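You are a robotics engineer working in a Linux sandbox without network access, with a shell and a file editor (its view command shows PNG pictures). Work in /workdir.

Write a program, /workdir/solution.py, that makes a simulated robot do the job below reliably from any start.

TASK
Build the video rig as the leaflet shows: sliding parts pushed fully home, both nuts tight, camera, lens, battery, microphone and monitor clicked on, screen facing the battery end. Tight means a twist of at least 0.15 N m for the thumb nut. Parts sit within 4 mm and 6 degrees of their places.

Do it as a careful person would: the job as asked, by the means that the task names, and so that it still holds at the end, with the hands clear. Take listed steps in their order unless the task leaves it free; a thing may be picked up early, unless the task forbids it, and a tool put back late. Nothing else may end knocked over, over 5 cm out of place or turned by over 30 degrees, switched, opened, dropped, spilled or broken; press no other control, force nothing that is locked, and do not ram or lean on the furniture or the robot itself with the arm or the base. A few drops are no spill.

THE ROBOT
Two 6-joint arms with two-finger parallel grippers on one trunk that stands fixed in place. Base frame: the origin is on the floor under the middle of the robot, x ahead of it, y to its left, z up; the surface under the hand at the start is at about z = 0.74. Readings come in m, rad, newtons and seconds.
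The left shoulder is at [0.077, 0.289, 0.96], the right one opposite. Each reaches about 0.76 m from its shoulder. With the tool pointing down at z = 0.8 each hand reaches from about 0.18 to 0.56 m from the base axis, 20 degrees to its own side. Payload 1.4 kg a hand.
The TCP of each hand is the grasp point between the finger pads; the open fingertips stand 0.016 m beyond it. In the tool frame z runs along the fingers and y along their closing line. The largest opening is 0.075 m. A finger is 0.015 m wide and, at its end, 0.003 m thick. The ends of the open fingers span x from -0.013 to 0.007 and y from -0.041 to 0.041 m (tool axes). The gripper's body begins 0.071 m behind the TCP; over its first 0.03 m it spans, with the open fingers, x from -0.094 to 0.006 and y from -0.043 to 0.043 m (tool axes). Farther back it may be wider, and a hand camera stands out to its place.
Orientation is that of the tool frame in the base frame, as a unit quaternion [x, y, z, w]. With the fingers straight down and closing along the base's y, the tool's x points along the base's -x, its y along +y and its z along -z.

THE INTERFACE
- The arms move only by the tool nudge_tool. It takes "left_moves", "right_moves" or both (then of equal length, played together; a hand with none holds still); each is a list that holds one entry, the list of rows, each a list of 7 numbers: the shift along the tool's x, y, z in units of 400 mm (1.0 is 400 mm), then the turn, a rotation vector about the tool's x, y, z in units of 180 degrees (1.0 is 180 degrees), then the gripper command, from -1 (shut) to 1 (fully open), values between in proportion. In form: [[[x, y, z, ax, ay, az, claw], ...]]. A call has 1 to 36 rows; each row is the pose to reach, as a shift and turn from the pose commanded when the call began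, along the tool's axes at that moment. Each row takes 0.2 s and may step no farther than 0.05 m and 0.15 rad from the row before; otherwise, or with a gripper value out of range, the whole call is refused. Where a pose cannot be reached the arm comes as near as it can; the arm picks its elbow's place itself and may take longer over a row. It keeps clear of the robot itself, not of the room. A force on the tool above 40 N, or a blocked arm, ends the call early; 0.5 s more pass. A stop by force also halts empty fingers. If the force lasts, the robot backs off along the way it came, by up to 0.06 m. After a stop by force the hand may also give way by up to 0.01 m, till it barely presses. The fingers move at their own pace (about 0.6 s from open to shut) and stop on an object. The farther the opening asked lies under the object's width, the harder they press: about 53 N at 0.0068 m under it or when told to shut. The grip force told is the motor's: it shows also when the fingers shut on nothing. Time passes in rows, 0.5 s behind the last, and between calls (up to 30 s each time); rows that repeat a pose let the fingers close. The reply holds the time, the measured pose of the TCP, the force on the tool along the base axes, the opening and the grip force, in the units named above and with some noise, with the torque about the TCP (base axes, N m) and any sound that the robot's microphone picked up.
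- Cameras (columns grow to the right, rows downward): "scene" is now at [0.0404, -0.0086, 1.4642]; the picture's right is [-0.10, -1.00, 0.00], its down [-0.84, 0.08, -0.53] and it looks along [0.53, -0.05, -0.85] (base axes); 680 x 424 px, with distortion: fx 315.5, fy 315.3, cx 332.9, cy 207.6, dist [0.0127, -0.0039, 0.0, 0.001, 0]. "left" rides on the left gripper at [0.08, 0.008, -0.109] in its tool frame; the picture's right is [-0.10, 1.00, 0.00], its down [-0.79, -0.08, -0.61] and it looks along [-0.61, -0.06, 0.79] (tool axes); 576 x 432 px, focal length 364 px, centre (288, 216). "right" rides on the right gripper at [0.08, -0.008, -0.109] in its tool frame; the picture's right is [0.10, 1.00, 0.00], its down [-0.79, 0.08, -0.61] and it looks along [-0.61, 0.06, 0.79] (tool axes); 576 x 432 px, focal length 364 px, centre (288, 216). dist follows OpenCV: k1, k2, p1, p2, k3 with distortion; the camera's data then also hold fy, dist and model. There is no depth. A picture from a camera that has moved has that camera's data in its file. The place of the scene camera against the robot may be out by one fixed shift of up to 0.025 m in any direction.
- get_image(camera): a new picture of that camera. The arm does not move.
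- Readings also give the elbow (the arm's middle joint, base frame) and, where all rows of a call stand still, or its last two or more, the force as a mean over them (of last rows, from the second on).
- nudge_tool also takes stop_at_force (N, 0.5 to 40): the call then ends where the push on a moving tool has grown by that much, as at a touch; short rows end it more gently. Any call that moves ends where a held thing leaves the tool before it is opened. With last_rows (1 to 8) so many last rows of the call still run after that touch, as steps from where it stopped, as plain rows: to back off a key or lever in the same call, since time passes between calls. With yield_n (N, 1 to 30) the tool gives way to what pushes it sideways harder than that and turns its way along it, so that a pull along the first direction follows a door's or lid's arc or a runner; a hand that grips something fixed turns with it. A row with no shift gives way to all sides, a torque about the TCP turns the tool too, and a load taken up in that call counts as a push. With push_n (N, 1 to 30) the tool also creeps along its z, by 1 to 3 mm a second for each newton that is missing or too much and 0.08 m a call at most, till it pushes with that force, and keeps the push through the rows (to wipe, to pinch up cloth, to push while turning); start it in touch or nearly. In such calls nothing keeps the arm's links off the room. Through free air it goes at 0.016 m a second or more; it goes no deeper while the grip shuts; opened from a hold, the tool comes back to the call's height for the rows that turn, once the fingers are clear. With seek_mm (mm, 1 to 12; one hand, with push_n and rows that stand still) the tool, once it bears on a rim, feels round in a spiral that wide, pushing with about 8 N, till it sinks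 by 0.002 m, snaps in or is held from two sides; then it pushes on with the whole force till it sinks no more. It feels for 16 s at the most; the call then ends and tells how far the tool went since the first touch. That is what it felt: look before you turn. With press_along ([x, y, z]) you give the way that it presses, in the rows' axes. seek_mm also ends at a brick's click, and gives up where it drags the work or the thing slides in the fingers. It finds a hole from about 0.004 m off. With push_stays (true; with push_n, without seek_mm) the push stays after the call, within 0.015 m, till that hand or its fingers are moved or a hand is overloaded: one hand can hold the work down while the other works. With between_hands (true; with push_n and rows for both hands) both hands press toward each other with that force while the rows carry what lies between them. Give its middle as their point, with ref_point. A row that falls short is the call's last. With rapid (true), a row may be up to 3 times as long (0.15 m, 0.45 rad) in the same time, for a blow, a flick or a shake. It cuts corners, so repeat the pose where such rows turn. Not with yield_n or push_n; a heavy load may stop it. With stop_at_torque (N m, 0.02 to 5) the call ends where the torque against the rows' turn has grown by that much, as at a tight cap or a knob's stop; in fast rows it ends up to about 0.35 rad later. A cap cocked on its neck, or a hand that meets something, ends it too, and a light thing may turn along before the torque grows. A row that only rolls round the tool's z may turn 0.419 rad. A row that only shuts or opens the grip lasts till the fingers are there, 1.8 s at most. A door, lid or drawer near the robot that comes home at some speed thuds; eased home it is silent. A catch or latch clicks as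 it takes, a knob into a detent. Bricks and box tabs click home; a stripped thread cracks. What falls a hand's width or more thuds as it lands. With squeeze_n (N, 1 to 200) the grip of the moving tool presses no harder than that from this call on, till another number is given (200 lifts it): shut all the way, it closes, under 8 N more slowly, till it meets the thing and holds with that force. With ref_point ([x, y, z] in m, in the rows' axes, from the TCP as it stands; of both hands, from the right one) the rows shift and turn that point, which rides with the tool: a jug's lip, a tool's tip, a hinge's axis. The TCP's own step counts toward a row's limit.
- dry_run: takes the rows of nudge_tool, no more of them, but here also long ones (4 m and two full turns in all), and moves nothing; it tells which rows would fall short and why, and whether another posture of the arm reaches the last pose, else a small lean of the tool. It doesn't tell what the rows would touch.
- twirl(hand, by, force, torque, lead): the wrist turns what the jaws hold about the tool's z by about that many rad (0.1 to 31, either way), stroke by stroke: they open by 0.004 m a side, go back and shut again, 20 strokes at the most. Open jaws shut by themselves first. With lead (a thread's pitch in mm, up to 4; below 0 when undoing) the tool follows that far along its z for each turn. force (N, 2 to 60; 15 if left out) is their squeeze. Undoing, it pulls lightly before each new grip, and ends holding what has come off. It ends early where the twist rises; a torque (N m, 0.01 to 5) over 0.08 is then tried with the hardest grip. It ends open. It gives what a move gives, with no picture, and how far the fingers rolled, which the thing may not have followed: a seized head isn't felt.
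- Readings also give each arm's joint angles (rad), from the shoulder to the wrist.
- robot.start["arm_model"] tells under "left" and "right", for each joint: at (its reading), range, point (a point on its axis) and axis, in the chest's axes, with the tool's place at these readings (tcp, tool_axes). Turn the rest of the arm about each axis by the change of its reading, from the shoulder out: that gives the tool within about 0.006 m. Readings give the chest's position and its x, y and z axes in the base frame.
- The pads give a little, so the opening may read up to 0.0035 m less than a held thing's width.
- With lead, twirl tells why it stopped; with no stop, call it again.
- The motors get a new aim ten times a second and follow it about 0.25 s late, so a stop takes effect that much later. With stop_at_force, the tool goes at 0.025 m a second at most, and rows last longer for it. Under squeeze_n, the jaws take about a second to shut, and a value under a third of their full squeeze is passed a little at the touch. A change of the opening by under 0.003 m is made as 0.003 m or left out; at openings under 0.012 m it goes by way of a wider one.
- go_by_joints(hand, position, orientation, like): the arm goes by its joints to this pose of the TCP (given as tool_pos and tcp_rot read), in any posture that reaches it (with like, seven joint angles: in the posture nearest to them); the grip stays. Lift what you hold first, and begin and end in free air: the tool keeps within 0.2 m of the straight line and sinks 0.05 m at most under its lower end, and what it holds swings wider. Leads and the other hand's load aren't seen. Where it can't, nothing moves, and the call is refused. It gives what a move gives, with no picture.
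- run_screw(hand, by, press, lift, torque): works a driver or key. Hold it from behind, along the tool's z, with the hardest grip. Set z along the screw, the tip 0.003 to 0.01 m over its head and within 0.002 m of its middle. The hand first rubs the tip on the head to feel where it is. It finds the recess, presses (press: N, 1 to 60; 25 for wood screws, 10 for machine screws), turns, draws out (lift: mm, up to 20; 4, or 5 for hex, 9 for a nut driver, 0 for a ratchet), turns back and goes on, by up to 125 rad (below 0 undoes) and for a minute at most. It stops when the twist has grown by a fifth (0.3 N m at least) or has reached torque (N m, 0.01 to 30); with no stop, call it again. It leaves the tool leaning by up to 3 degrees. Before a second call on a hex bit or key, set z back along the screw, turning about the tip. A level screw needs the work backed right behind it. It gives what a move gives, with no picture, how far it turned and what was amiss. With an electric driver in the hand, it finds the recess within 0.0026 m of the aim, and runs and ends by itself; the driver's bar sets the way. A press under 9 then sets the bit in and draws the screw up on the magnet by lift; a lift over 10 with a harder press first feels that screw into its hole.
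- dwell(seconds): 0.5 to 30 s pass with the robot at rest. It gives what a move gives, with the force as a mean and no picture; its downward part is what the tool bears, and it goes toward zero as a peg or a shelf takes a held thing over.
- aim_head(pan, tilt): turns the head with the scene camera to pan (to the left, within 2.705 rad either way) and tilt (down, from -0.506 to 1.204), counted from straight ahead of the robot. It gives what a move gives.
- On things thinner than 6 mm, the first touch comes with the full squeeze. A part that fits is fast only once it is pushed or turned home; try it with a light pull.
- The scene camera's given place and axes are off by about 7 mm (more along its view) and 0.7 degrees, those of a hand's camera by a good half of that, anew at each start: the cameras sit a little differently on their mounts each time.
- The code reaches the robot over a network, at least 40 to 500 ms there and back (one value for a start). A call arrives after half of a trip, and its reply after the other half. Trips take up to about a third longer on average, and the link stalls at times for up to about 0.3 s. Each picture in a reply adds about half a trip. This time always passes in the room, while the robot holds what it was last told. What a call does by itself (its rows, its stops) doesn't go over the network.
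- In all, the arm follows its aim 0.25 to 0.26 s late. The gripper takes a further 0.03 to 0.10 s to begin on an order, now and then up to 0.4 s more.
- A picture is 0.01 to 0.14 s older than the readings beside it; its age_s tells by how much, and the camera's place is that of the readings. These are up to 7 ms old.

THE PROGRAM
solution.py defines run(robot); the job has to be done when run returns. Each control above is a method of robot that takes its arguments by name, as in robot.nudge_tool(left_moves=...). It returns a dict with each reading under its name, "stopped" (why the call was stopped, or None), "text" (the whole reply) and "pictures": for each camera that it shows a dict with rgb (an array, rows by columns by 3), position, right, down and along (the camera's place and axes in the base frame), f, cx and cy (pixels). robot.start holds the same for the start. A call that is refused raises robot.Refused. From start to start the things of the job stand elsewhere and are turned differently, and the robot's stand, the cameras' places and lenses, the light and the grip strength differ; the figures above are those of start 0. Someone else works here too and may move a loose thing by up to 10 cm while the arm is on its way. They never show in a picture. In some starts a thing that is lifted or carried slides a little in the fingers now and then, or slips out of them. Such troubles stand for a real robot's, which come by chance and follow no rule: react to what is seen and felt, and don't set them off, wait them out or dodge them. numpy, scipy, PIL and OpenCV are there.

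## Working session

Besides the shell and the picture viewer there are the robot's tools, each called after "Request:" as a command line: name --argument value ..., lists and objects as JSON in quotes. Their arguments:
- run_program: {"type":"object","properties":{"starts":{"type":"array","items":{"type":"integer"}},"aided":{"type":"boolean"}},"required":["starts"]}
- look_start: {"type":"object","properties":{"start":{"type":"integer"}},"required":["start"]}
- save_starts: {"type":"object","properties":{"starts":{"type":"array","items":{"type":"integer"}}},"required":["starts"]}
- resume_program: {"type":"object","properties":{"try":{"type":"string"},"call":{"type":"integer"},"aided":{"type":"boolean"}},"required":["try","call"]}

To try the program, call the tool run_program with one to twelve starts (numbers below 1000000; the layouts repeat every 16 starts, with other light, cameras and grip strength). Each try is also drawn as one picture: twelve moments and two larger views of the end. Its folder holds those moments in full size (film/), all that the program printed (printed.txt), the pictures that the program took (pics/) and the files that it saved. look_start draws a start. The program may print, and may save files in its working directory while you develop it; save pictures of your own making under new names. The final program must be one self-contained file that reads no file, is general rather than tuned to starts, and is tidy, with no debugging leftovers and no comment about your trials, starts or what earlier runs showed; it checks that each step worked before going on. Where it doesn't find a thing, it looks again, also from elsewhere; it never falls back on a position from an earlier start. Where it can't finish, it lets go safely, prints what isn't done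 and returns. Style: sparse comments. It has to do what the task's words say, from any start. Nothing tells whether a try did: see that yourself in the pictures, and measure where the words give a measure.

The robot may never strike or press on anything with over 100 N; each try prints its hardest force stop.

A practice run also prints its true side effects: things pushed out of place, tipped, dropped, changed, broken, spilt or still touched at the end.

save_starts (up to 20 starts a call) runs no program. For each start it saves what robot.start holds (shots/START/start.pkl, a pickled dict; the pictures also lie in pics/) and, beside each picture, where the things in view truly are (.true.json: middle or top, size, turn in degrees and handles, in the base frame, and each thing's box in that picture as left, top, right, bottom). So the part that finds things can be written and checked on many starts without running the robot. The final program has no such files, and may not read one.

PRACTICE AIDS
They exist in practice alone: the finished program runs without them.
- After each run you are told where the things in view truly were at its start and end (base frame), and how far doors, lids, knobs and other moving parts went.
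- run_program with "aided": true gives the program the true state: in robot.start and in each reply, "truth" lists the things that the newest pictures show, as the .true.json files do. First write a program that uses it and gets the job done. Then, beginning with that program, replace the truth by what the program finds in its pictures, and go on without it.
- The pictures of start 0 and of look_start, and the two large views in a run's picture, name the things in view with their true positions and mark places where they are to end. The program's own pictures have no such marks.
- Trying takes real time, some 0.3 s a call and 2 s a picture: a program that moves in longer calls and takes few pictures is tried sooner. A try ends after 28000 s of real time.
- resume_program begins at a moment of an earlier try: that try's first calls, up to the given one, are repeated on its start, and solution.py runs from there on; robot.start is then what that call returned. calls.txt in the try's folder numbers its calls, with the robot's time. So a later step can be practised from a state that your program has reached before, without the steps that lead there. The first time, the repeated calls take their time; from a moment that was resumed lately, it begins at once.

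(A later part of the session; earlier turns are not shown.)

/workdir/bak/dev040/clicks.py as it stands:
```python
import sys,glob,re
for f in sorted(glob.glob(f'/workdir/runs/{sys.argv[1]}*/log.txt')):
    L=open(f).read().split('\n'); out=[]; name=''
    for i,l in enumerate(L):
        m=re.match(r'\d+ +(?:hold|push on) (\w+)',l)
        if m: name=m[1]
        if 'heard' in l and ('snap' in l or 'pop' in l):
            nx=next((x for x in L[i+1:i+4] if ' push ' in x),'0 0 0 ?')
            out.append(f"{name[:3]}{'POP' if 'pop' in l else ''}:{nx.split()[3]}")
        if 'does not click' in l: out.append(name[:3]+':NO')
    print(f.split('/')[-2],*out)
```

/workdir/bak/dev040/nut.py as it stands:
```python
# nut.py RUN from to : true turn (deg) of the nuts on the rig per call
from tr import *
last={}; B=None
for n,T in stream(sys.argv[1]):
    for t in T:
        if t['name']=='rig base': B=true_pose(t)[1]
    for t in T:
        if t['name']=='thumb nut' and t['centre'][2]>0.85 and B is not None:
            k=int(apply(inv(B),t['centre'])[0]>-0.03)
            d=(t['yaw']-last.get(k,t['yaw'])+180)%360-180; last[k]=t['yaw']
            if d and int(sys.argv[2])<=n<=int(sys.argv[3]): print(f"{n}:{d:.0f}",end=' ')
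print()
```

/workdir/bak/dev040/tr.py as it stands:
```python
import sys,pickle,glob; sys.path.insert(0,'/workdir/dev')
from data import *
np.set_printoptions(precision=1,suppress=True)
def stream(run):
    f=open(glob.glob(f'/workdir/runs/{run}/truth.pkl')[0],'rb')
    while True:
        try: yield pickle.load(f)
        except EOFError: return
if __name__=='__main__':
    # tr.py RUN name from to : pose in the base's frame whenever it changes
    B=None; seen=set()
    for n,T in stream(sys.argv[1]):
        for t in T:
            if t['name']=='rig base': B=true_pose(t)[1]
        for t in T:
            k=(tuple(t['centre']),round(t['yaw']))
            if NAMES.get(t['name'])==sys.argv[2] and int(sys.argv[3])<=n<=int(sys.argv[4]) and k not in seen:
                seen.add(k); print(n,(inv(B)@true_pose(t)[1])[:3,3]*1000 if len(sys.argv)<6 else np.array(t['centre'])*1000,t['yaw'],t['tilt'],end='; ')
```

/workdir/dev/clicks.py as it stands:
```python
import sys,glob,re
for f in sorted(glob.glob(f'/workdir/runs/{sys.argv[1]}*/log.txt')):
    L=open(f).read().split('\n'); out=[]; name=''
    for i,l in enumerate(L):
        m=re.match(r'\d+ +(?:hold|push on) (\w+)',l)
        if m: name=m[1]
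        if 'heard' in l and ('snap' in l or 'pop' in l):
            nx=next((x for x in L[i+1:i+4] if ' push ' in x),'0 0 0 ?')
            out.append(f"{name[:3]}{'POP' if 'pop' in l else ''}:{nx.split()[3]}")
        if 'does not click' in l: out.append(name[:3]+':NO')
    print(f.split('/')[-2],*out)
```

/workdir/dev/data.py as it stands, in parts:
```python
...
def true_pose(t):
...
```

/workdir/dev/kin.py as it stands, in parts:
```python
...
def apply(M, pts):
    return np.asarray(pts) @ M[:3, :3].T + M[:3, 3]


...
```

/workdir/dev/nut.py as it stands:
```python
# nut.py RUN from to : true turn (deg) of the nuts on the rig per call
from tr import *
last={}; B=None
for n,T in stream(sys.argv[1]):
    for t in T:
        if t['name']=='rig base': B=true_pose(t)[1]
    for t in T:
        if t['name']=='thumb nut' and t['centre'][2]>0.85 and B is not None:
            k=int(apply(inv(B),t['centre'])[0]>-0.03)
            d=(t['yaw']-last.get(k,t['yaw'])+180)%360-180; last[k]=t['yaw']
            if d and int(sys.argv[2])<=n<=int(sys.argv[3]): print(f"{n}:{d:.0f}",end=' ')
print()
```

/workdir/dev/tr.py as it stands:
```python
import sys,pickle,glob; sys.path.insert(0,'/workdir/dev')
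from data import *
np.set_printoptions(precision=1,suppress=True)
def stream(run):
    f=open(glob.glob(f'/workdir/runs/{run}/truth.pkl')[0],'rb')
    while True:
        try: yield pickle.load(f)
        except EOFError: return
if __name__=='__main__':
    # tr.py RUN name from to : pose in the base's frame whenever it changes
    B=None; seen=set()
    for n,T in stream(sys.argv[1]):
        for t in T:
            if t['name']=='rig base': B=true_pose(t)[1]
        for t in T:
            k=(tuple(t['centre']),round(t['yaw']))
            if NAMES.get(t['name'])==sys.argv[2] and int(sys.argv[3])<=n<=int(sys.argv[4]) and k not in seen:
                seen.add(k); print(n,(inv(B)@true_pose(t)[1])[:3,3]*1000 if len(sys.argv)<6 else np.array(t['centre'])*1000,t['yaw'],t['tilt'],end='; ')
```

```bash
cd /workdir/dev; export OMP_NUM_THREADS=1 OPENBLAS_NUM_THREADS=1; cat > nutsum.py <<'E'
# per stroke: squeeze, est depth / true turn / Mz, stop letter
from tr import *
import re
for run in sys.argv[1:]:
    last={}; B=None; turn={}
    for n,T in stream(run.split('/')[-1]) if glob.glob(run+'/truth.pkl') else ():
        for t in T:
            if t['name']=='rig base': B=true_pose(t)[1]
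        for t in T:
            if t['name']=='thumb nut' and t['centre'][2]>0.85 and B is not None:
                k=int(apply(inv(B),t['centre'])[0]>-0.03)
                d=(t['yaw']-last.get(k,t['yaw'])+180)%360-180; last[k]=t['yaw']
                turn[n]=turn.get(n,0)+d
    out=[]
    for l in open(run+'/log.txt'):
        p=l.split()
        if p[1:3]==['DONE','nut']: print(run[-2:],len(out),'early stops',sum(o[-1] in 'TLB' for o in out[:-6]),'..',' '.join(out[-6:])); out=[]
        if len(p)>1 and p[1]=='stroke': out.append(f"{'F'*(p[2]=='200')}{p[3]}/{turn.get(int(p[0]),0):.0f}/{p[7][:-1]}"+('T' if 'torque' in l else 'L' if 'left the' in l else 'B' if 'stopped' in l or 'row' in l else ''))
E
python nutsum.py ../runs/042*; python clicks.py 042; grep -h "TROUBLE\|crack\|leant" ../runs/042*/log.txt | cut -c1-140; grep -h "stroke 200" ../runs/042_start69/log.txt | head -3
```

```text
69 18 early stops 0 .. 8.6/-134/0.1 9.0/-135/0.04 9.3/-133/0.16 9.7/-5/-0.07T F9.7/-13/-0.02T F9.7/-3/0.08T
69 18 early stops 0 .. 8.4/-132/0.03 8.8/-135/-0.03 9.2/-133/0.08 9.5/-46/-0.06T F9.5/-6/0.01T F9.5/-2/-0.03T
72 18 early stops 0 .. 8.5/-134/0.11 8.9/-136/0.07 9.2/-134/0.07 9.6/-44/-0.06T F9.6/-7/-0.09T F9.6/0/0.04T
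72 18 early stops 0 .. 7.9/-135/0.05 8.3/-135/0.13 8.6/-137/0.0 9.0/-54/-0.06T F9.0/-6/-0.02T F9.0/-9/0.04T
77 18 early stops 0 .. 6.4/-135/0.11 6.8/-136/0.0 7.1/-133/0.0 7.5/-70/-0.02T F7.5/-8/0.09T F7.5/-3/0.12T
77 18 early stops 0 .. 7.1/-136/0.11 7.5/-134/0.06 7.8/-136/0.07 8.2/-75/-0.08T F8.2/-12/0.08T F8.2/0/0.07T
78 18 early stops 0 .. 7.6/-132/0.04 8.0/-137/0.09 8.4/-132/0.05 8.7/-64/-0.05T F8.7/-10/0.05T F8.7/-3/0.06T
78 18 early stops 0 .. 8.4/-136/0.06 8.7/-134/0.1 9.1/-133/0.05 9.5/-75/-0.03T F9.5/-12/0.16T F9.5/0/0.04T
042_start69 cam:22 mic:16
042_start72 cam:22 mic:16
042_start77 cam:22 mic:16
042_start78 cam:22 mic:16
234 TROUBLE the focus is not where it was
172 TROUBLE the right arm stopped in row 6 (right hand): the held thing left the tool; the commanded pose is now the measured one
191 TROUBLE the right arm stopped in row 8 (right hand): the held thing left the tool; the commanded pose is now the measured one
203 TROUBLE the camera lies the other way round
231 TROUBLE the camera lies the other way round
369   stroke 200 9.7 18.9 [0.18, -0.08, -0.02] topped in row 11 (right hand): the torque grew by the amount asked; the commanded pose is now the measured one
373   stroke 200 9.7 18.9 [0.18, -0.31, 0.08] topped in row 13 (right hand): the torque grew by the amount asked; the commanded pose is now the measured one
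511   stroke 200 9.5 18.9 [0.29, -0.36, 0.01] topped in row 8 (right hand): the torque grew by the amount asked; the commanded pose is now the measured one
```

```bash
cd /workdir/dev; export OMP_NUM_THREADS=1 OPENBLAS_NUM_THREADS=1; python nut.py 042_start69 362 380; python nut.py 042_start69 504 530; f=$(grep -l "camera lies the other" ../runs/042*/log.txt); echo $f; awk '$1>=160 && $1<=245' $f | grep -v "\[ov\| hold \| weight \| push " | cut -c1-130; python tr.py $(basename $(dirname $f)) camera 160 245 x | tr ';' '\n' | grep " 7[678].\.\]" | tr '\n' ';'; cat make.py
```

```text
365:-5 369:-13 373:-3 
507:-46 511:-6 517:-2 
../runs/042_start78/log.txt
160   down [-0.  -1.3  3.6  0.9  4.6  9.5]
164   see camera 0.53 1.00 [ 0.7  1.1  4.9  9.6 10.7 -9.3] [-0.166]
164 camera right 0.0 False 0
167   see camera 0.67 1.00 [-2.5 -0.8  3.2 -7.9  8.4 11.5] [-0.018]
171   grip camera 57.8 58.0 [ 0.6 -0.5  0.4]
172 TROUBLE the right arm stopped in row 6 (right hand): the held thing left the tool; the commanded pose is now the measured one
173   LOST camera [ 303.2 -459.6  830.6] 0.0
181   found camera [ 299.6 -456.1  783.7] was [ 303.2 -459.6  783.7] [0. 0. 1.]
181 camera right 1.2 [ 235.1 -110.   740. ] 0
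184   see camera 0.62 1.00 [-0.6 -0.7  3.1 17.3  3.5  8.5] [-0.031]
188   grip camera 57.8 58.0 [-0.6  0.1  1.1]
191 TROUBLE the right arm stopped in row 8 (right hand): the held thing left the tool; the commanded pose is now the measured one
192   LOST camera [ 311.7 -417.8  850. ] 0.0
200   found camera [ 360.2 -466.9  769. ] was [ 311.7 -417.8  783.7] [0. 1. 0.]
200 camera right 5.2 [ 535.9 -470.9  785. ] 45
203   see camera 0.58 1.00 [-1.8  2.4  0.6 -9.3 -7.7 -5.8] [0.046]
203 TROUBLE the camera lies the other way round
204 camera right 5.2 [ 458.7 -335.   785. ] 45
207   see camera 0.57 1.00 [-2.1 -2.3 -0.2  7.  -1.5 -1.1] [-0.026]
212   see camera 0.58 1.00 [ 1.3 -2.2  0.6  7.5 -1.1 -4.4] [-0.053]
219   grip camera 69.7 70.0 [ 0.7 -0.1 -0.6]
227   down [ 2.3 -1.9  0.3  2.3 10.  14. ]
231   see camera 0.35 1.00 [ 2.7 -0.7  0.2 -4.6  7.3 -0.4] [0.174]
231 TROUBLE the camera lies the other way round
232 camera right 2.8 [ 234.9 -110.   740. ] 60
236   see camera 0.45 1.00 [ 0.1 -2.2 -5.1 -9.4 -7.8  3.2] [0.0]
238   see camera 0.45 1.00 [ 0.5  0.9  0.3  0.2 -7.8  4.1] [0.0]
242   grip camera 57.8 58.0 [ 1.  -0.2  0.1]
160 [ 296. -449.  784.] 67.0 0; 172 [ 300. -451.  784.] 68.0 0; 188 [ 299. -451.  784.] 68.0 0; 191 [ 357. -462.  769.] 30.0 90; 226 [ 416. -329.  789.] 50.0 91; 227 [ 414. -332.  785.] -89.0 90; 229 [ 414. -332.  785.] 0.0 90; 242 [ 414. -332.  785.] -2.0 90;# make.py [debug] : writes /workdir/tmp/built.py (self-contained)
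import re,sys,ast
debug=len(sys.argv)>1
HEAD='''"""Builds the video rig with both arms, guided by the hand cameras."""
import collections
import contextlib
import functools
import itertools
import re

import cv2
import numpy as np
from scipy.spatial import ConvexHull, cKDTree
from scipy.spatial.transform import Rotation as Rot
'''
PARTS=[('kin','Poses and kinematics'),('shapes','Shapes of the parts, in mm'),('models',None),('vision','Fitting models to pictures'),('hand','The hand as its camera sees it'),
('space','Distances'),('arm','One arm'),('detect','Finding things in a picture'),('world','What is known of the table'),('motion','Moving and looking around'),
('grasps','Grasps and the leaflet\'s steps'),('plan','Planning'),('skills','Picking and placing'),('ground','Making room'),('build','Fitting parts'),('job','The job')]
out=HEAD
for name,title in PARTS:
    s=open(f'/workdir/dev/{name}.py').read()
    s=re.sub(r'(?m)^(import|from) .*\n','',s)
    if name=='kin':
        s=s[:s.index('LOG = []')]+("np.set_printoptions(precision=1,suppress=True,linewidth=170)\ndef dbg(*a): print(*a,file=open('log.txt','a'))\ndef shot(*a): pass\n" if debug else '')+s[s.index('X, Y, Z'):]
    if debug: s=s.replace('self.mark(',"'DONE', self.arms[0].reply['clock'], (")
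    else: s=''.join(l for l in s.splitlines(True) if 'dbg(' not in l and 'self.path =' not in l)
    out+='\n\n'+(f'# ---- {title}\n\n'+'\n'*s.strip().startswith(('def ','class ','@')) if title else '')+s.strip()+'\n'
open('/workdir/tmp/built.py','w').write(out)
tree=ast.parse(out)
loads={n.id for n in ast.walk(tree) if isinstance(n,ast.Name) and isinstance(n.ctx,ast.Load)}|{n.attr for n in ast.walk(tree) if isinstance(n,ast.Attribute) and isinstance(n.ctx,ast.Load)}
defs=[n.name for n in ast.walk(tree) if isinstance(n,(ast.FunctionDef,ast.ClassDef))]+[n.id for n in ast.walk(tree) if isinstance(n,ast.Name) and isinstance(n.ctx,ast.Store)]+[n.attr for n in ast.walk(tree) if isinstance(n,ast.Attribute) and isinstance(n.ctx,ast.Store)]
print('unused',sorted(set(defs)-loads))
top=[n.name for n in tree.body if isinstance(n,(ast.FunctionDef,ast.ClassDef))]+[m.id for n in tree.body if isinstance(n,ast.Assign) for t in n.targets for m in ast.walk(t) if isinstance(m,ast.Name)]
print('twice',{t for t in top if top.count(t)>1})
import builtins
args={n.arg for n in ast.walk(tree) if isinstance(n,ast.arg)}|{n.name for n in ast.walk(tree) if isinstance(n,ast.ExceptHandler)}
print('undefined',{n.id for n in ast.walk(tree) if isinstance(n,ast.Name)}-set(defs)-args-set(dir(builtins))-set(re.findall(r'\w+',HEAD)))
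for f in ast.walk(tree):
    if isinstance(f,ast.FunctionDef):
        st={n.id for n in ast.walk(f) if isinstance(n,ast.Name) and isinstance(n.ctx,ast.Store)}|{a.arg for a in f.args.args}
        u=st-{n.id for n in ast.walk(f) if isinstance(n,ast.Name) and isinstance(n.ctx,ast.Load)}-{'_','self'}
        if u: print('unused in',f.name,u)
print(len(out.splitlines()),'lines; over 120:',sum(len(l)>120 for l in out.splitlines()))
```

```bash
cd /workdir/dev && cat make.py && wc -l *.py && cat job.py
```

```text
# make.py [debug] : writes /workdir/tmp/built.py (self-contained)
import re,sys,ast
debug=len(sys.argv)>1
HEAD='''"""Builds the video rig with both arms, guided by the hand cameras."""
import collections
import contextlib
import functools
import itertools
import re

import cv2
import numpy as np
from scipy.spatial import ConvexHull, cKDTree
from scipy.spatial.transform import Rotation as Rot
'''
PARTS=[('kin','Poses and kinematics'),('shapes','Shapes of the parts, in mm'),('models',None),('vision','Fitting models to pictures'),('hand','The hand as its camera sees it'),
('space','Distances'),('arm','One arm'),('detect','Finding things in a picture'),('world','What is known of the table'),('motion','Moving and looking around'),
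('grasps','Grasps and the leaflet\'s steps'),('plan','Planning'),('skills','Picking and placing'),('ground','Making room'),('build','Fitting parts'),('job','The job')]
out=HEAD
for name,title in PARTS:
    s=open(f'/workdir/dev/{name}.py').read()
    s=re.sub(r'(?m)^(import|from) .*\n','',s)
    if name=='kin':
        s=s[:s.index('LOG = []')]+("np.set_printoptions(precision=1,suppress=True,linewidth=170)\ndef dbg(*a): print(*a,file=open('log.txt','a'))\ndef shot(*a): pass\n" if debug else '')+s[s.index('X, Y, Z'):]
    if debug: s=s.replace('self.mark(',"'DONE', self.arms[0].reply['clock'], (")
    else: s=''.join(l for l in s.splitlines(True) if 'dbg(' not in l and 'self.path =' not in l)
    out+='\n\n'+(f'# ---- {title}\n\n'+'\n'*s.strip().startswith(('def ','class ','@')) if title else '')+s.strip()+'\n'
open('/workdir/tmp/built.py','w').write(out)
tree=ast.parse(out)
loads={n.id for n in ast.walk(tree) if isinstance(n,ast.Name) and isinstance(n.ctx,ast.Load)}|{n.attr for n in ast.walk(tree) if isinstance(n,ast.Attribute) and isinstance(n.ctx,ast.Load)}
defs=[n.name for n in ast.walk(tree) if isinstance(n,(ast.FunctionDef,ast.ClassDef))]+[n.id for n in ast.walk(tree) if isinstance(n,ast.Name) and isinstance(n.ctx,ast.Store)]+[n.attr for n in ast.walk(tree) if isinstance(n,ast.Attribute) and isinstance(n.ctx,ast.Store)]
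print('unused',sorted(set(defs)-loads))
top=[n.name for n in tree.body if isinstance(n,(ast.FunctionDef,ast.ClassDef))]+[m.id for n in tree.body if isinstance(n,ast.Assign) for t in n.targets for m in ast.walk(t) if isinstance(m,ast.Name)]
print('twice',{t for t in top if top.count(t)>1})
import builtins
args={n.arg for n in ast.walk(tree) if isinstance(n,ast.arg)}|{n.name for n in ast.walk(tree) if isinstance(n,ast.ExceptHandler)}
print('undefined',{n.id for n in ast.walk(tree) if isinstance(n,ast.Name)}-set(defs)-args-set(dir(builtins))-set(re.findall(r'\w+',HEAD)))
for f in ast.walk(tree):
    if isinstance(f,ast.FunctionDef):
        st={n.id for n in ast.walk(f) if isinstance(n,ast.Name) and isinstance(n.ctx,ast.Store)}|{a.arg for a in f.args.args}
        u=st-{n.id for n in ast.walk(f) if isinstance(n,ast.Name) and isinstance(n.ctx,ast.Load)}-{'_','self'}
        if u: print('unused in',f.name,u)
print(len(out.splitlines()),'lines; over 120:',sum(len(l)>120 for l in out.splitlines()))
   245 arm.py
   209 build.py
    11 clicks.py
    27 colstat.py
    27 crops.py
    49 data.py
   144 detect.py
    24 dettest.py
     4 ed.py
    69 explore.py
    17 fin.py
    57 geom.py
   165 grasps.py
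   140 ground.py
    80 hand.py
    16 handview.py
    67 harness.py
   300 job.py
   155 kin.py
    37 kinfit.py
    12 kinfit0.py
    43 make.py
    48 models.py
    16 mont.py
   170 motion.py
    12 nut.py
    18 nutsum.py
     8 pic.py
    30 pickviews.py
   212 plan.py
    24 plantest.py
    35 sdata.py
    49 shapes.py
    32 sitetest.py
   185 skills.py
    70 space.py
    55 stub.py
    27 survtest.py
     9 t1.py
    25 t2.py
    15 topv.py
    21 topview.py
    18 tr.py
   378 vision.py
    15 where.py
    12 why.py
   285 world.py
  3667 total
from build import *

PITCH, ROLL = 0.001, 0.14


def longest_stroke(arm, M, G):
    """The longest run of tool poses, a row apart, that turn a nut at M clockwise."""
    poses = np.array([M @ pose(rz(-ROLL * k)) @ G for k in range(65)])
    room = np.minimum(arm.solve(poses)[1], 0.3)
    for count in range(19, 5, -1):
        runs = np.lib.stride_tricks.sliding_window_view(room, count).min(1)
        if runs.max() > max(0.006 * count, 0.05):
            return poses[runs.argmax():][:count]
    return poses[:0]


class Builder(Fitter):
    """Takes the leaflet's steps."""

    def __init__(self, robot):
        super().__init__(robot)
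        self.caught, self.unsure = False, set()

    def release(self, arm, thing, step, B, opening):
        depth = min(self.depth(thing, step, B), step.depth)
        with contextlib.suppress(Trouble):
            self.push(arm, thing, step, B, depth - 0.008 * (not opening), 0)
        thing.ride(self.base, step.at(depth))
        self.let_go(arm, opening)
        arm.slide(self.away(arm, arm.tool, -arm.tool[:3, 2]), 0.01)

    @contextlib.contextmanager
    def braced(self, arm):
        """Holds the base down with the other hand's fingertips."""
        other, brace = self.other(arm), self.brace_for(arm, arm.q, self.base.M)
        if not brace:
            yield
            return
        arm.busy, other.opening = True, 0
        try:
            self.travel(other, self.base.M @ brace.G @ shift(z=-0.05), True)
            rig = self.see_rig(other.view(), self.rig())
            B = rig.place if rig else self.base.M
            other.slide(B @ brace.G @ shift(z=-0.045))
            other.settle(shift(z=0.005) @ B @ brace.G, 0.002)
            other.lean(B @ brace.G, -4 * Z, 0.016 * Z)
            other.lean(other.tool, -23 * Z, 0.016 * Z, 6)
            dbg('  brace', twist_between(B @ brace.G, other.tool) * 1000, other.force @ B[:3, :3])
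            yield
        finally:
            with contextlib.suppress(Trouble):
                arm.lean(arm.goal, 0 * Z, 0 * Z)
                if not other.parked:
                    other.lean(other.goal, 0 * Z, 0 * Z)
                    other.slide(self.away(other, other.tool, -other.tool[:3, 2]), 0.01)
                    self.park(other)
            arm.busy = False

    def click(self, arm, thing, step, B):
        """Pushes ever harder until the part clicks."""
        with self.braced(arm) if step.way is X and not arm.clicked else contextlib.nullcontext():
            for force in range(7, step.force + 1, 3):
                self.push(arm, thing, step, B, step.depth, force, rows=2, wiggle=0.3)
                if arm.clicked:
                    break
        if arm.held and not arm.clicked:
            raise Trouble(f'the {step.name} does not click')
        thing.fast = True

    def press_home(self, arm, thing, step, B):
        for force in np.linspace(3, step.force, 4):
            if self.push(arm, thing, step, B, step.depth, force, rows=2) > step.depth + 0.009:
                raise Trouble(f'the hand slides off the {step.name}')

    def screw(self, arm, thing, step, B, grasp):
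        """Runs the nut down in strokes with a light grip, until it withstands a firm twist twice."""
        depth = self.depth(thing, step, self.base.M)
        stroke = longest_stroke(arm, B @ thing.offset, grasp.G)
        if not len(stroke):
            raise Trouble('the nut is out of reach')

        def stops(poses, squeeze, torque):
            here = np.argmin([gap(T, arm.goal)[1] for T in stroke])
            arm.grip(grasp.opening)
            arm.follow(stroke[here::-1], True)
            arm.correct(0.002)
            arm.grip(0, squeeze_n=squeeze)
            if abs(arm.width - grasp.width) > 0.005:
                raise Trouble('the grip on the nut failed')
            try:
                arm.follow([*poses, poses[-1]], squeeze_n=squeeze, stop_at_torque=torque)
            except Trouble as trouble:
                dbg('  stroke', squeeze, round(depth * 1000, 1), round(arm.width * 1000, 1), arm.reply[arm.side + '_moment'], str(trouble)[15:150])
                return 'torque' in str(trouble) or squeeze < 50
            dbg('  stroke', squeeze, round(depth * 1000, 1), round(arm.width * 1000, 1), arm.reply[arm.side + '_moment'], round(arm.twist, 2), len(poses))
            return False

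        def firm():
            return stops([M for pair in zip(stroke, stroke[1:9]) for M in line(*pair, 0.01, 0.05)], 200, 0.3)

        arm.settle(min(stroke, key=lambda T: gap(T, arm.goal)[1]))
        try:
            for _ in range(int(80 / ROLL / len(stroke))):
                if (stops(stroke[1:], 25, 0.18) or depth > step.depth + 0.0012) and firm() and firm():
                    thing.fast = True
                    break
                sink = PITCH * (len(stroke) - 2.5) * ROLL / (2 * PI)
                stroke, depth = shift(z=-sink * (depth < step.depth)) @ stroke, depth + sink
        finally:
            thing.ride(self.base, step.at(min(depth, step.depth)))
            self.let_go(arm, grasp.opening)
        arm.slide(self.away(arm, arm.tool, Z), 0.01)

    def onward(self, thing, step):
        """The arm, grasp and tool pose with which to get at a part that is on the rig."""
        options = []
        for arm, g in itertools.product(self.arms, ONWARD.get(step.name) or GRASPS[step.name]):
            if g.turn is None:
                continue
            G, cost = g.turn @ g.G, g.cost + sum(1 + (g is h) for a, h in thing.failed if a is arm and gap(g.G, h.G)[1] < 0.8)
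            if step.name == 'nut':
                stroke = longest_stroke(arm, thing.M, G)
                G, cost = (inv(thing.M) @ stroke[0], cost + 40 / len(stroke)) if len(stroke) else (G, np.inf)
            first = shift(*-0.008 * step.way * (not g.width)) @ G
            T = np.array([arm.eased(thing.M @ first @ shift(z=-0.035)), thing.M @ first, self.base.M @ step.place @ G])
            qs, room = arm.solve(T)
            if room.min() > 0:
                free = min(self.clearance(arm, q, self.bodies(thing), g.width + 0.006) for q in qs)
                cost += strain(arm, T[1:]).max() + 0.1 * np.abs(qs[0] - arm.q).sum() + 100 * max(0.005 - free, 0)
                options += [(cost, arm, g, first)] * bool(free > 0.0005 and np.isfinite(cost))
        if not options:
            raise Trouble(f'the {step.name} is out of reach')
        return min(options, key=lambda option: option[0])[1:]

    def push_on(self, thing, step):
        """Brings a part that is on the rig the rest of its way."""
        arm, g, G = self.onward(thing, step)
        dbg('push on', step.name, arm.side, g.width, G[:3, 2], G[:3, 0])
        thing.failed.append((arm, g))
        arm.opening = g.opening
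        self.travel(arm, self.away(arm, thing.M @ G, -(thing.M @ G)[:3, 2]), True)
        B = self.see_fitted(arm, thing, step)
        if B is None:
            self.shortfall(thing, step)
            raise Trouble(f'the {step.name} does not show')
        if step.name == 'nut':
            self.screw(arm, thing, step, B, g)
            return arm
        arm.settle(B @ thing.offset @ G)
        arm.grip(0)
        arm.clicked = False
        thing.ride(arm, inv(arm.tool) @ B @ thing.offset if g.width else inv(g.G))
        try:
            self.drive(arm, thing, step, B, step.depth)
            (self.click if step.clicks else self.press_home)(arm, thing, step, B)
        finally:
            self.release(arm, thing, step, B, g.opening)
        return arm

    def fit(self, arm):
        """Puts the held part on the rig, as far as this grasp allows."""
        thing, step, arm.clicked = arm.held, self.step, False
        B, safe = self.bring(arm, step), min(0.5 * step.held, 0.03) - 0.002
        try:
            B = self.enter(arm, step, B)
            if step.name != 'nut' and self.drive(arm, thing, step, B, step.held) < safe:
                raise Trouble(f'the {step.name} jams')
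            if step.clicks:
                self.click(arm, thing, step, B)
            elif step.held == step.depth:
                self.push(arm, thing, step, B, step.depth, step.force)
        except Trouble:
            depth = max(self.depth(thing, step, B), 0)
            if not arm.clicked and self.push(arm, thing, step, B, -0.012, -2, rows=int(depth / 0.003) + 6) < safe:
                raise
            # What withstands that pull in its place is fast, though no click was heard.
            thing.fast = arm.clicked or step.clicks and depth > step.depth - 0.002
        self.release(arm, thing, step, B, arm.grasp.opening)

    def shortfall(self, thing, step, arm=None):
        """How far a part on the rig is from home, seen by this hand or else from a better place."""
        for attempt in range(3):
            if self.see_fitted(arm if arm and not attempt else self.overlook(thing, step), thing, step) is not None:
                return step.depth - self.depth(thing, step, self.base.M)
        if not self.see_rig(self.overlook(thing, step).view(), self.rig(step)):
            raise Missing(self.base)
        self.done.pop(step, None)
        self.lay(thing, thing.M)
        thing.fast = False
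        raise Missing(thing)

    def advance(self):
        """Does what comes next for the present step, and tells whether the step is done then."""
        step, things = self.step, self.all(self.step.name)
        thing = next((t for t in things if t.carrier is self.base and t not in self.done.values()), None)
        if thing:
            arm = self.push_on(thing, step)
        else:
            keep_out = outline(lanes(self.site, STEPS[STEPS.index(step):]))
            leg = min((self.plan(t, step, keep_out) for t in things if t.lying), key=lambda leg: leg.cost)
            arm, thing = leg.arm, leg.thing
            if not arm:
                thing.astray = True
                raise Trouble(f'there is no way to take the {thing.name}')
            self.carry_out(leg, self.fit)
            if leg.place is not None or step.held < step.depth:
                return False
        if self.shortfall(thing, step, arm) > 0.0025 and self.shortfall(thing, step) > 0.003:
            raise Trouble(f'the {step.name} is not home')
        if (step.clicks or step.name == 'nut') and not thing.fast:
            raise Trouble(f'the {step.name} is not fast')
        thing.ride(self.base, step.place)
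        self.done[step] = thing
        return True

    def review(self, **allowed):
        """Pushes the named sliding parts home again unless they are seen to be nearer to it than allowed."""
        for step, thing in [(s, self.done[s]) for s in STEPS if s.name in allowed]:
            def check():
                return allowed[step.name] and self.shortfall(thing, step) < allowed[step.name] or self.advance()

            self.step = step
            del self.done[step]
            self.unsure.add(step)
            with contextlib.suppress(Trouble, self.robot.Refused):
                self.persist(check, 2)
                self.unsure.remove(step)
            thing.ride(self.base, step.place)
            self.done[step] = thing

    def persist(self, action, patience=12):
        """Repeats an action until it tells that it is done, and gets out of so many troubles on the way."""
        for thing in self.things:
            thing.trusted = False
        for _ in range(50):
            try:
                for arm in self.arms:
                    if self.caught and not arm.parked:
                        self.set_free(arm)
                self.caught = False
                for thing in self.things:
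                    if thing.astray:
                        self.search(thing)
                if action():
                    return
            except (Trouble, self.robot.Refused) as trouble:
                dbg('TROUBLE', trouble)
                patience, self.caught = patience - 1, True
                if patience < 0 or isinstance(trouble, Hopeless):
                    raise
        raise Trouble('it takes too many tries')

    def withdraw(self):
        """Lets go of whatever is held, low over the table, and takes the hands clear."""
        for arm in self.arms:
            for action in (self.set_free, self.lower, self.park):
                with contextlib.suppress(Trouble, self.robot.Refused):
                    if not arm.parked:
                        action(arm)

    def lower(self, arm):
        if arm.held:
            low = np.vstack([skin_balls(arm.held.model, arm.held.M), arm.balls(arm.q)])
            with contextlib.suppress(Trouble):
                arm.slide(shift(z=-min(table_distance(low), body_distance(low, self.bodies(arm.held), 0.3))) @ arm.tool)
            self.lay(arm.held, arm.held.M)
            self.let_go(arm, arm.grasp.opening)
            arm.slide(self.away(arm, arm.tool, Z))

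    def build(self):
        self.survey()
        dbg(self.mark('survey'))
        self.carry_on()

    def carry_on(self):
        if not self.done:
            self.rate_sites()
            self.persist(self.make_room)
        dbg(self.mark('room'))
        for step in [s for s in STEPS if s not in self.done]:
            self.step = step
            self.persist(self.advance)
            dbg(self.mark(step.name))
            if step.name == 'focus':
                self.review(rod=0.0015, focus=0.0015)
            elif step.name == 'filter':
                self.review(rod=0.0015, matte=0.0015)
        self.review(rod=0, focus=0.0025, matte=0)
        dbg(self.mark('end'))


def run(robot):
    builder = Builder(robot)
    try:
        builder.build()
    except Exception as trouble:
        print(f'Stopped: {trouble}.')
    builder.withdraw()
    undone = [step.name for step in STEPS if step not in builder.done or step in builder.unsure]
    print('Not done: ' + ', '.join(undone) if undone else 'The rig is built.')
```

```bash
cd /workdir/dev && export OMP_NUM_THREADS=1 OPENBLAS_NUM_THREADS=1 && python make.py && awk 'length>120{print FILENAME": "FNR": "$0}' /workdir/tmp/built.py; wc /workdir/tmp/built.py
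```

```text
unused ['_', 'run']
twice {'AGREES'}
undefined set()
2816 lines; over 120: 13
/workdir/tmp/built.py: 516:         return (self.worth[:, None] * np.exp(-0.5 * (grid[None, :, None] - self.place[:, None]) ** 2 / sigma ** 2)).max(2)
/workdir/tmp/built.py: 1431:             score = cv2.filter2D(light - green, -1, inside / inside.sum()) + cv2.filter2D(green, -1, around / around.sum())
/workdir/tmp/built.py: 1679:     + rolled([(11, 0, 0)], 21.5, STEEP[::2], (0,), 9, 3) + rolled([(11, 0, 0)], 21.5, (-57, -51, 51, 57), (0,), 6, 3.5, 12),
/workdir/tmp/built.py: 1730: ONWARD = {'rod': final((-5, 0, -5.5), Y, 15, [-X, X], spare=12) + final((-50, 0, -5.5), Y, 15, [-X, X], cost=0.3, spare=12)
/workdir/tmp/built.py: 1915:             balls, pressing = (other.balls(joints + other.yield_to(joints, -force * Z, 0.016 * Z), 0.001) for force in (0, 25))
/workdir/tmp/built.py: 2173:             costs = strain(arm, T) + [cost + 300 * max(-table_distance(placed(P, hand)), 0) for P, (_, cost) in zip(T, places)]
/workdir/tmp/built.py: 2209:                 handover = 0 if not above or np.isfinite(strain(arm, above)).any() else 8 if step.name in ('rod', 'filter') else 1.5
/workdir/tmp/built.py: 2234:             room = nearness(LANE, sites, thing) - spare - 0.045 * (thing.centre[2] > TABLE + 0.04 and not thing.portable)
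/workdir/tmp/built.py: 2250:                 best = cost, sites[k], way[:len(way) * bool(k)], [t for t in things if t.portable and (blocks[t][k] or t in met)]
/workdir/tmp/built.py: 2364:                 variances = vagueness(arm.glance, self.rig(), inv(arm.at(q) @ arm.mount) @ self.base.M, held, step.mouth)
/workdir/tmp/built.py: 2379:                     variances = vagueness(arm.bare, *rig, [part], point) + vagueness(arm.bare, *part, [rig], thing.model.centre)
/workdir/tmp/built.py: 2421:         cov = A @ (rig.cov if rig else doubt(view, model, M, 0.003, 0.02)) @ A.T + spread(0.0007, 0.008) + np.outer(way, way)
/workdir/tmp/built.py: 2642:             G, cost = g.turn @ g.G, g.cost + sum(1 + (g is h) for a, h in thing.failed if a is arm and gap(g.G, h.G)[1] < 0.8)
  2816  18372 141303 /workdir/tmp/built.py
## ctx 6: rod looked thin (mirrors table) -> swell nuisance in Fit. Entry: go by POSITION to contact first (force feed-forward drifts sideways in free air), then 2 N + 8 mm stir: captures 4-5 mm. seek_mm drifts 15 mm: don't use. Flex ~0.5 mm/N horizontally.
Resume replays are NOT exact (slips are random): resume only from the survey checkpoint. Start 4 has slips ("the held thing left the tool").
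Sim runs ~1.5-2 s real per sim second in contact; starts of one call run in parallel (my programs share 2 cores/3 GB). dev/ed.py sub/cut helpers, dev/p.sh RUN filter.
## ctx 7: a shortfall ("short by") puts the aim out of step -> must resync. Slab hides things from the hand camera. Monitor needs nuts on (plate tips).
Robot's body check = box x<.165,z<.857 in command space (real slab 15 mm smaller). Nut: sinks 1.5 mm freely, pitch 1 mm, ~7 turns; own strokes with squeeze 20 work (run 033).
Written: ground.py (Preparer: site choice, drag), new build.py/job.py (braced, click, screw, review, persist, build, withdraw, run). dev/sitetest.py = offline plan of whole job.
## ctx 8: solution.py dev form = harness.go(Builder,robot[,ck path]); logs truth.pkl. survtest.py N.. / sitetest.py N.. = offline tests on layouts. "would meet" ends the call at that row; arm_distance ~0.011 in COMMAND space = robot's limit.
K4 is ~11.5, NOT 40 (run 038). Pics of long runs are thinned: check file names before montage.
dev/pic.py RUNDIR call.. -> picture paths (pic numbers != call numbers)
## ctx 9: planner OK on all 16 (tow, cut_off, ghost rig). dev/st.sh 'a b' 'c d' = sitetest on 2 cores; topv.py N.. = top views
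## ctx 10: fixes 1-9 of run 039 written (prods, review(anyway), regrip/tighten, eased, visited, trusted). Sim = 2.5 real s per sim s; my CPU only ~150 s.
## ctx 11: J5 motor balls added; away picks best clearance; mic grasp z=5 (tips touched plate); battery twin by edges; nut by stop_at_torque; where.py, clicks.py RUNPREFIX, tmp/c.py RUNPREFIX (final offsets)
```

```bash
cd /workdir/dev && grep -n "AGREES" *.py; cat harness.py; cat stub.py
```

```text
detect.py:100:            score = windows @ (AGREES[paints] * weights).reshape(YAWS, -1).T
detect.py:126:    good, shown = AGREES[paint, seen], seen < len(CLASSES) - 1
shapes.py:17:AGREES = np.array([[k in COLOURS[c][1].split() for k in CLASSES] for c in PAINT], np.float32)
shapes.py:18:AGREES[:, -1] = 0.6
import sys,os,pickle,time,glob,traceback; sys.path.insert(0,'/workdir/dev')
import numpy as np
np.set_printoptions(precision=1,suppress=True,linewidth=170)
T0=time.time(); CAP=7800
class Proxy:
    def __init__(s,robot,n=0): s.r,s.start,s.n,s.truth,s.log=robot,robot.start,n,[],[]
    def __getattr__(s,k):
        f=getattr(s.r,k)
        if k=='Refused': return f
        def g(**kw):
            if time.time()-T0>CAP: raise RuntimeError('time cap')
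            r=f(**kw); s.n+=1
            if r.get('truth'):
                s.truth=r['truth']
                with open('truth.pkl','ab') as f_: pickle.dump((s.n,r['truth']),f_)
            return r
        return g
def save(w,tag):
    r=w.robot; keep=[(a.robot,a.blocks,a.reply) for a in w.arms]; w.robot=None
    for a in w.arms: a.robot,a.blocks,a.reply=None,{},None
    import copyreg,vision
    names={id(m):k for k,m in vision.MODELS.items()}
    class P(pickle.Pickler):
        def persistent_id(s,o): return names.get(id(o)) if isinstance(o,vision.Model) else str(sys.modules['grasps'].STEPS.index(o)) if type(o).__name__=='Step' else None
    P(open(f'ck_{tag}.pkl','wb')).dump((w.__dict__,r.n)); sys.modules['kin'].dbg(f'[ck {tag} call {r.n}]')
    w.robot=r
    for a,k in zip(w.arms,keep): a.robot,a.blocks,a.reply=k
def load(cls,robot,path):
    import vision
    class U(pickle.Unpickler):
        def persistent_load(s,k): return sys.modules['grasps'].STEPS[int(k)] if k.isdigit() else vision.MODELS[k]
    d,n=U(open(glob.glob(path)[0],'rb')).load(); w=cls.__new__(cls); w.__dict__=d; w.robot=robot and Proxy(robot,n)
    for a in w.arms: a.robot=w.robot; a.clicked=False
    if robot:
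        import kin,cv2; cv2.setNumThreads(1); kin.LOG.append(open('log.txt','w')); overlays()
        for a in w.arms: a.note(robot.start)
    return w
def overlays():
    import kin,data,cv2
    n=[0]
    def f(view,bodies):
        bodies=[b for b in bodies if np.linalg.norm(b[1][:3,3])<0.4]
        cv2.imwrite(f'ov{n[0]:03d}.jpg',data.draw(view,bodies)[::-1,::-1]); kin.dbg(f'    [ov{n[0]}]'); n[0]+=1
    kin.SHOTS.append(f)
def picview(w,path,width=0.0):
    import json,cv2,data,explore,kin,arm as A
    side='left' if 'left' in os.path.basename(path) else 'right'
    p=json.load(open(path[:-3]+'json')); p['rgb']=cv2.imread(path)[...,::-1]
    return A.HandView(w.arms[side=='right'],p,kin.ik_all(side,data.campose(p)@kin.inv(explore.CAM[side])),width)
def begin(cls,robot):
    import kin,cv2; cv2.setNumThreads(1); kin.LOG.append(open('log.txt','w')); overlays()
    return cls(Proxy(robot)),int(os.getcwd().split('start')[-1])
def marks(cls):
    t0=time.time()
    def mark(w,tag):
        save(w,f'{len(w.done):02d}{tag}'); return f'DONE {tag} real {time.time()-t0:.0f} cpu {time.process_time():.0f} mem {__import__("resource").getrusage(0).ru_maxrss>>10} sim {max(a.reply["clock"] for a in w.arms):.0f}'
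    cls.mark=mark
def go(cls,robot,path=None):
    import job,kin
    marks(cls)
    w=load(cls,robot,path) if path else begin(cls,robot)[0]
    kin.STAMP.append(lambda: w.robot.n if w.robot else 0)
    try:
        try: w.build() if not path else w.carry_on()
        except (job.Trouble,robot.Refused) as e: kin.dbg('STOPPED',e); print('Stopped',e)
        w.withdraw()
    except Exception: kin.dbg('CRASH',traceback.format_exc()); print('CRASH'); save(w,'crash')
# stub.py LAYOUT SEED FAULTRATE [module]: runs the job on a physics-free robot, only to find exceptions
import sys,pickle,inspect,traceback,time,importlib; sys.path.insert(0,'/workdir/dev')
import numpy as np
np.set_printoptions(precision=1,suppress=True,linewidth=170)
from job import *
import kin,plantest
s,seed,rate=int(sys.argv[1]),int(sys.argv[2]),float(sys.argv[3]); R=np.random.default_rng(seed)
kin.LOG.append(open(f'/workdir/tmp/stub{s}.txt','w'))
w=plantest.truth_world(s,Builder); Builder.mark=lambda s,t:'DONE '+t
class Stub:
    class Refused(Exception): pass
    def __init__(s,start): s.start=start; s.rep=dict(start); s.n=0; s.aim={a.side:a.aim for a in w.arms}; s.hide={}
    def reply(s,a,q,text='',stopped=None):
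        s.n+=1; r=s.rep=dict(s.rep,text=text,stopped=stopped,clock=s.n)
        if np.isfinite(q).all(): r[a.side+'_joint angles']=np.insert(q,2,0).tolist(); r[a.side+'_tool_pos']=fk(a.side,q)[:3,3]
        return r
    def go_by_joints(s,hand,position,orientation):
        s.aim[hand]=pose(Rot.from_quat(orientation).as_matrix(),position); a=w.arms[hand=='right']; return s.reply(a,a.read)
    def nudge_tool(s,left_moves=None,right_moves=None,squeeze_n=None):
        a=w.arms[left_moves is None]; rows=np.array((left_moves or right_moves)[0]); assert np.isfinite(rows).all() and 1<=len(rows)<=36
        P=[np.eye(4)]+[pose(rexp(r[3:6]*PI),r[:3]*0.4) for r in rows]
        for A,B in zip(P,P[1:]):
            d,t=gap(A,B); assert d<=0.05 and t<=0.15,(d,t)
        s.aim[a.side]=s.aim[a.side]@P[-1]; f=sys._getframe(); st=[]
        while f: st.append(f.f_code.co_name); f=f.f_back
        q=a.last if 'move' in st else a.solve(a.goal)[0]; T=a.at(q) if np.isfinite(q).all() else a.tool; q=q-a.error_at(q)
        wd=a.opening
        if wd==0:
            if a.held: wd=a.grasp.width if a.width>0.002 else 0
            else:
                y=np.linspace(-.037,.037,149); pts=apply(T,np.column_stack([0*y-.0015,y,0*y+.0125]))
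                ins=np.any([m.distance(apply(inv(M),pts))<0.0002 for m,M in w.bodies()],0)
                wd=(a.grasp.width if 'take_hold' in st else np.ptp(y[ins])) if ins.any() else 0
        stop=None
        if R.random()<rate: stop='was stopped'; s.aim[a.side]=fk(a.side,q); wd*=R.random()<0.7
        s.rep=dict(s.rep); s.rep[a.side+'_gripper_width']=wd
        return s.reply(a,q,'heard: snap'*('click' in st and 'push' in st),stop)
    def get_image(s,camera):
        a=w.arms[camera=='right']; p=dict(s.start['pictures'][camera]); C=a.tool@a.mount; s.n+=1
        p.update(position=C[:3,3],right=C[:3,0],down=C[:3,1],along=C[:3,2]); v=View(p); v.gain=np.ones(3)
        if R.random()<rate*4: s.hide[R.choice(w.things)]=R.integers(1,4)
        hid=[t for t in s.hide if s.hide[t]>0]
        for t in hid: s.hide[t]-=1
        uv=np.stack(np.meshgrid(np.arange(288)*2+.5,np.arange(216)*2+.5),-1).reshape(-1,2)
        c=v.cast(uv,[(m,inv(C)@M) for m,M in w.bodies(*hid)])[5].reshape(216,288,3)
        p['rgb']=cv2.resize(c.astype(np.uint8),None,fx=2,fy=2); return {'pictures':{camera:p}}
w.robot=r=Stub(w.robot.start)
for a in w.arms: a.robot=r; a.width=0; a.bare=a.view()
kin.STAMP.append(lambda:r.n); t0=time.time()
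try:
    try: w.carry_on()
    except Trouble as e: print('STOPPED',e)
    w.withdraw()
except Exception: traceback.print_exc()
print(s,'calls',r.n,'done',len(w.done),'unsure',[x.name for x in w.unsure],round(time.time()-t0))
```

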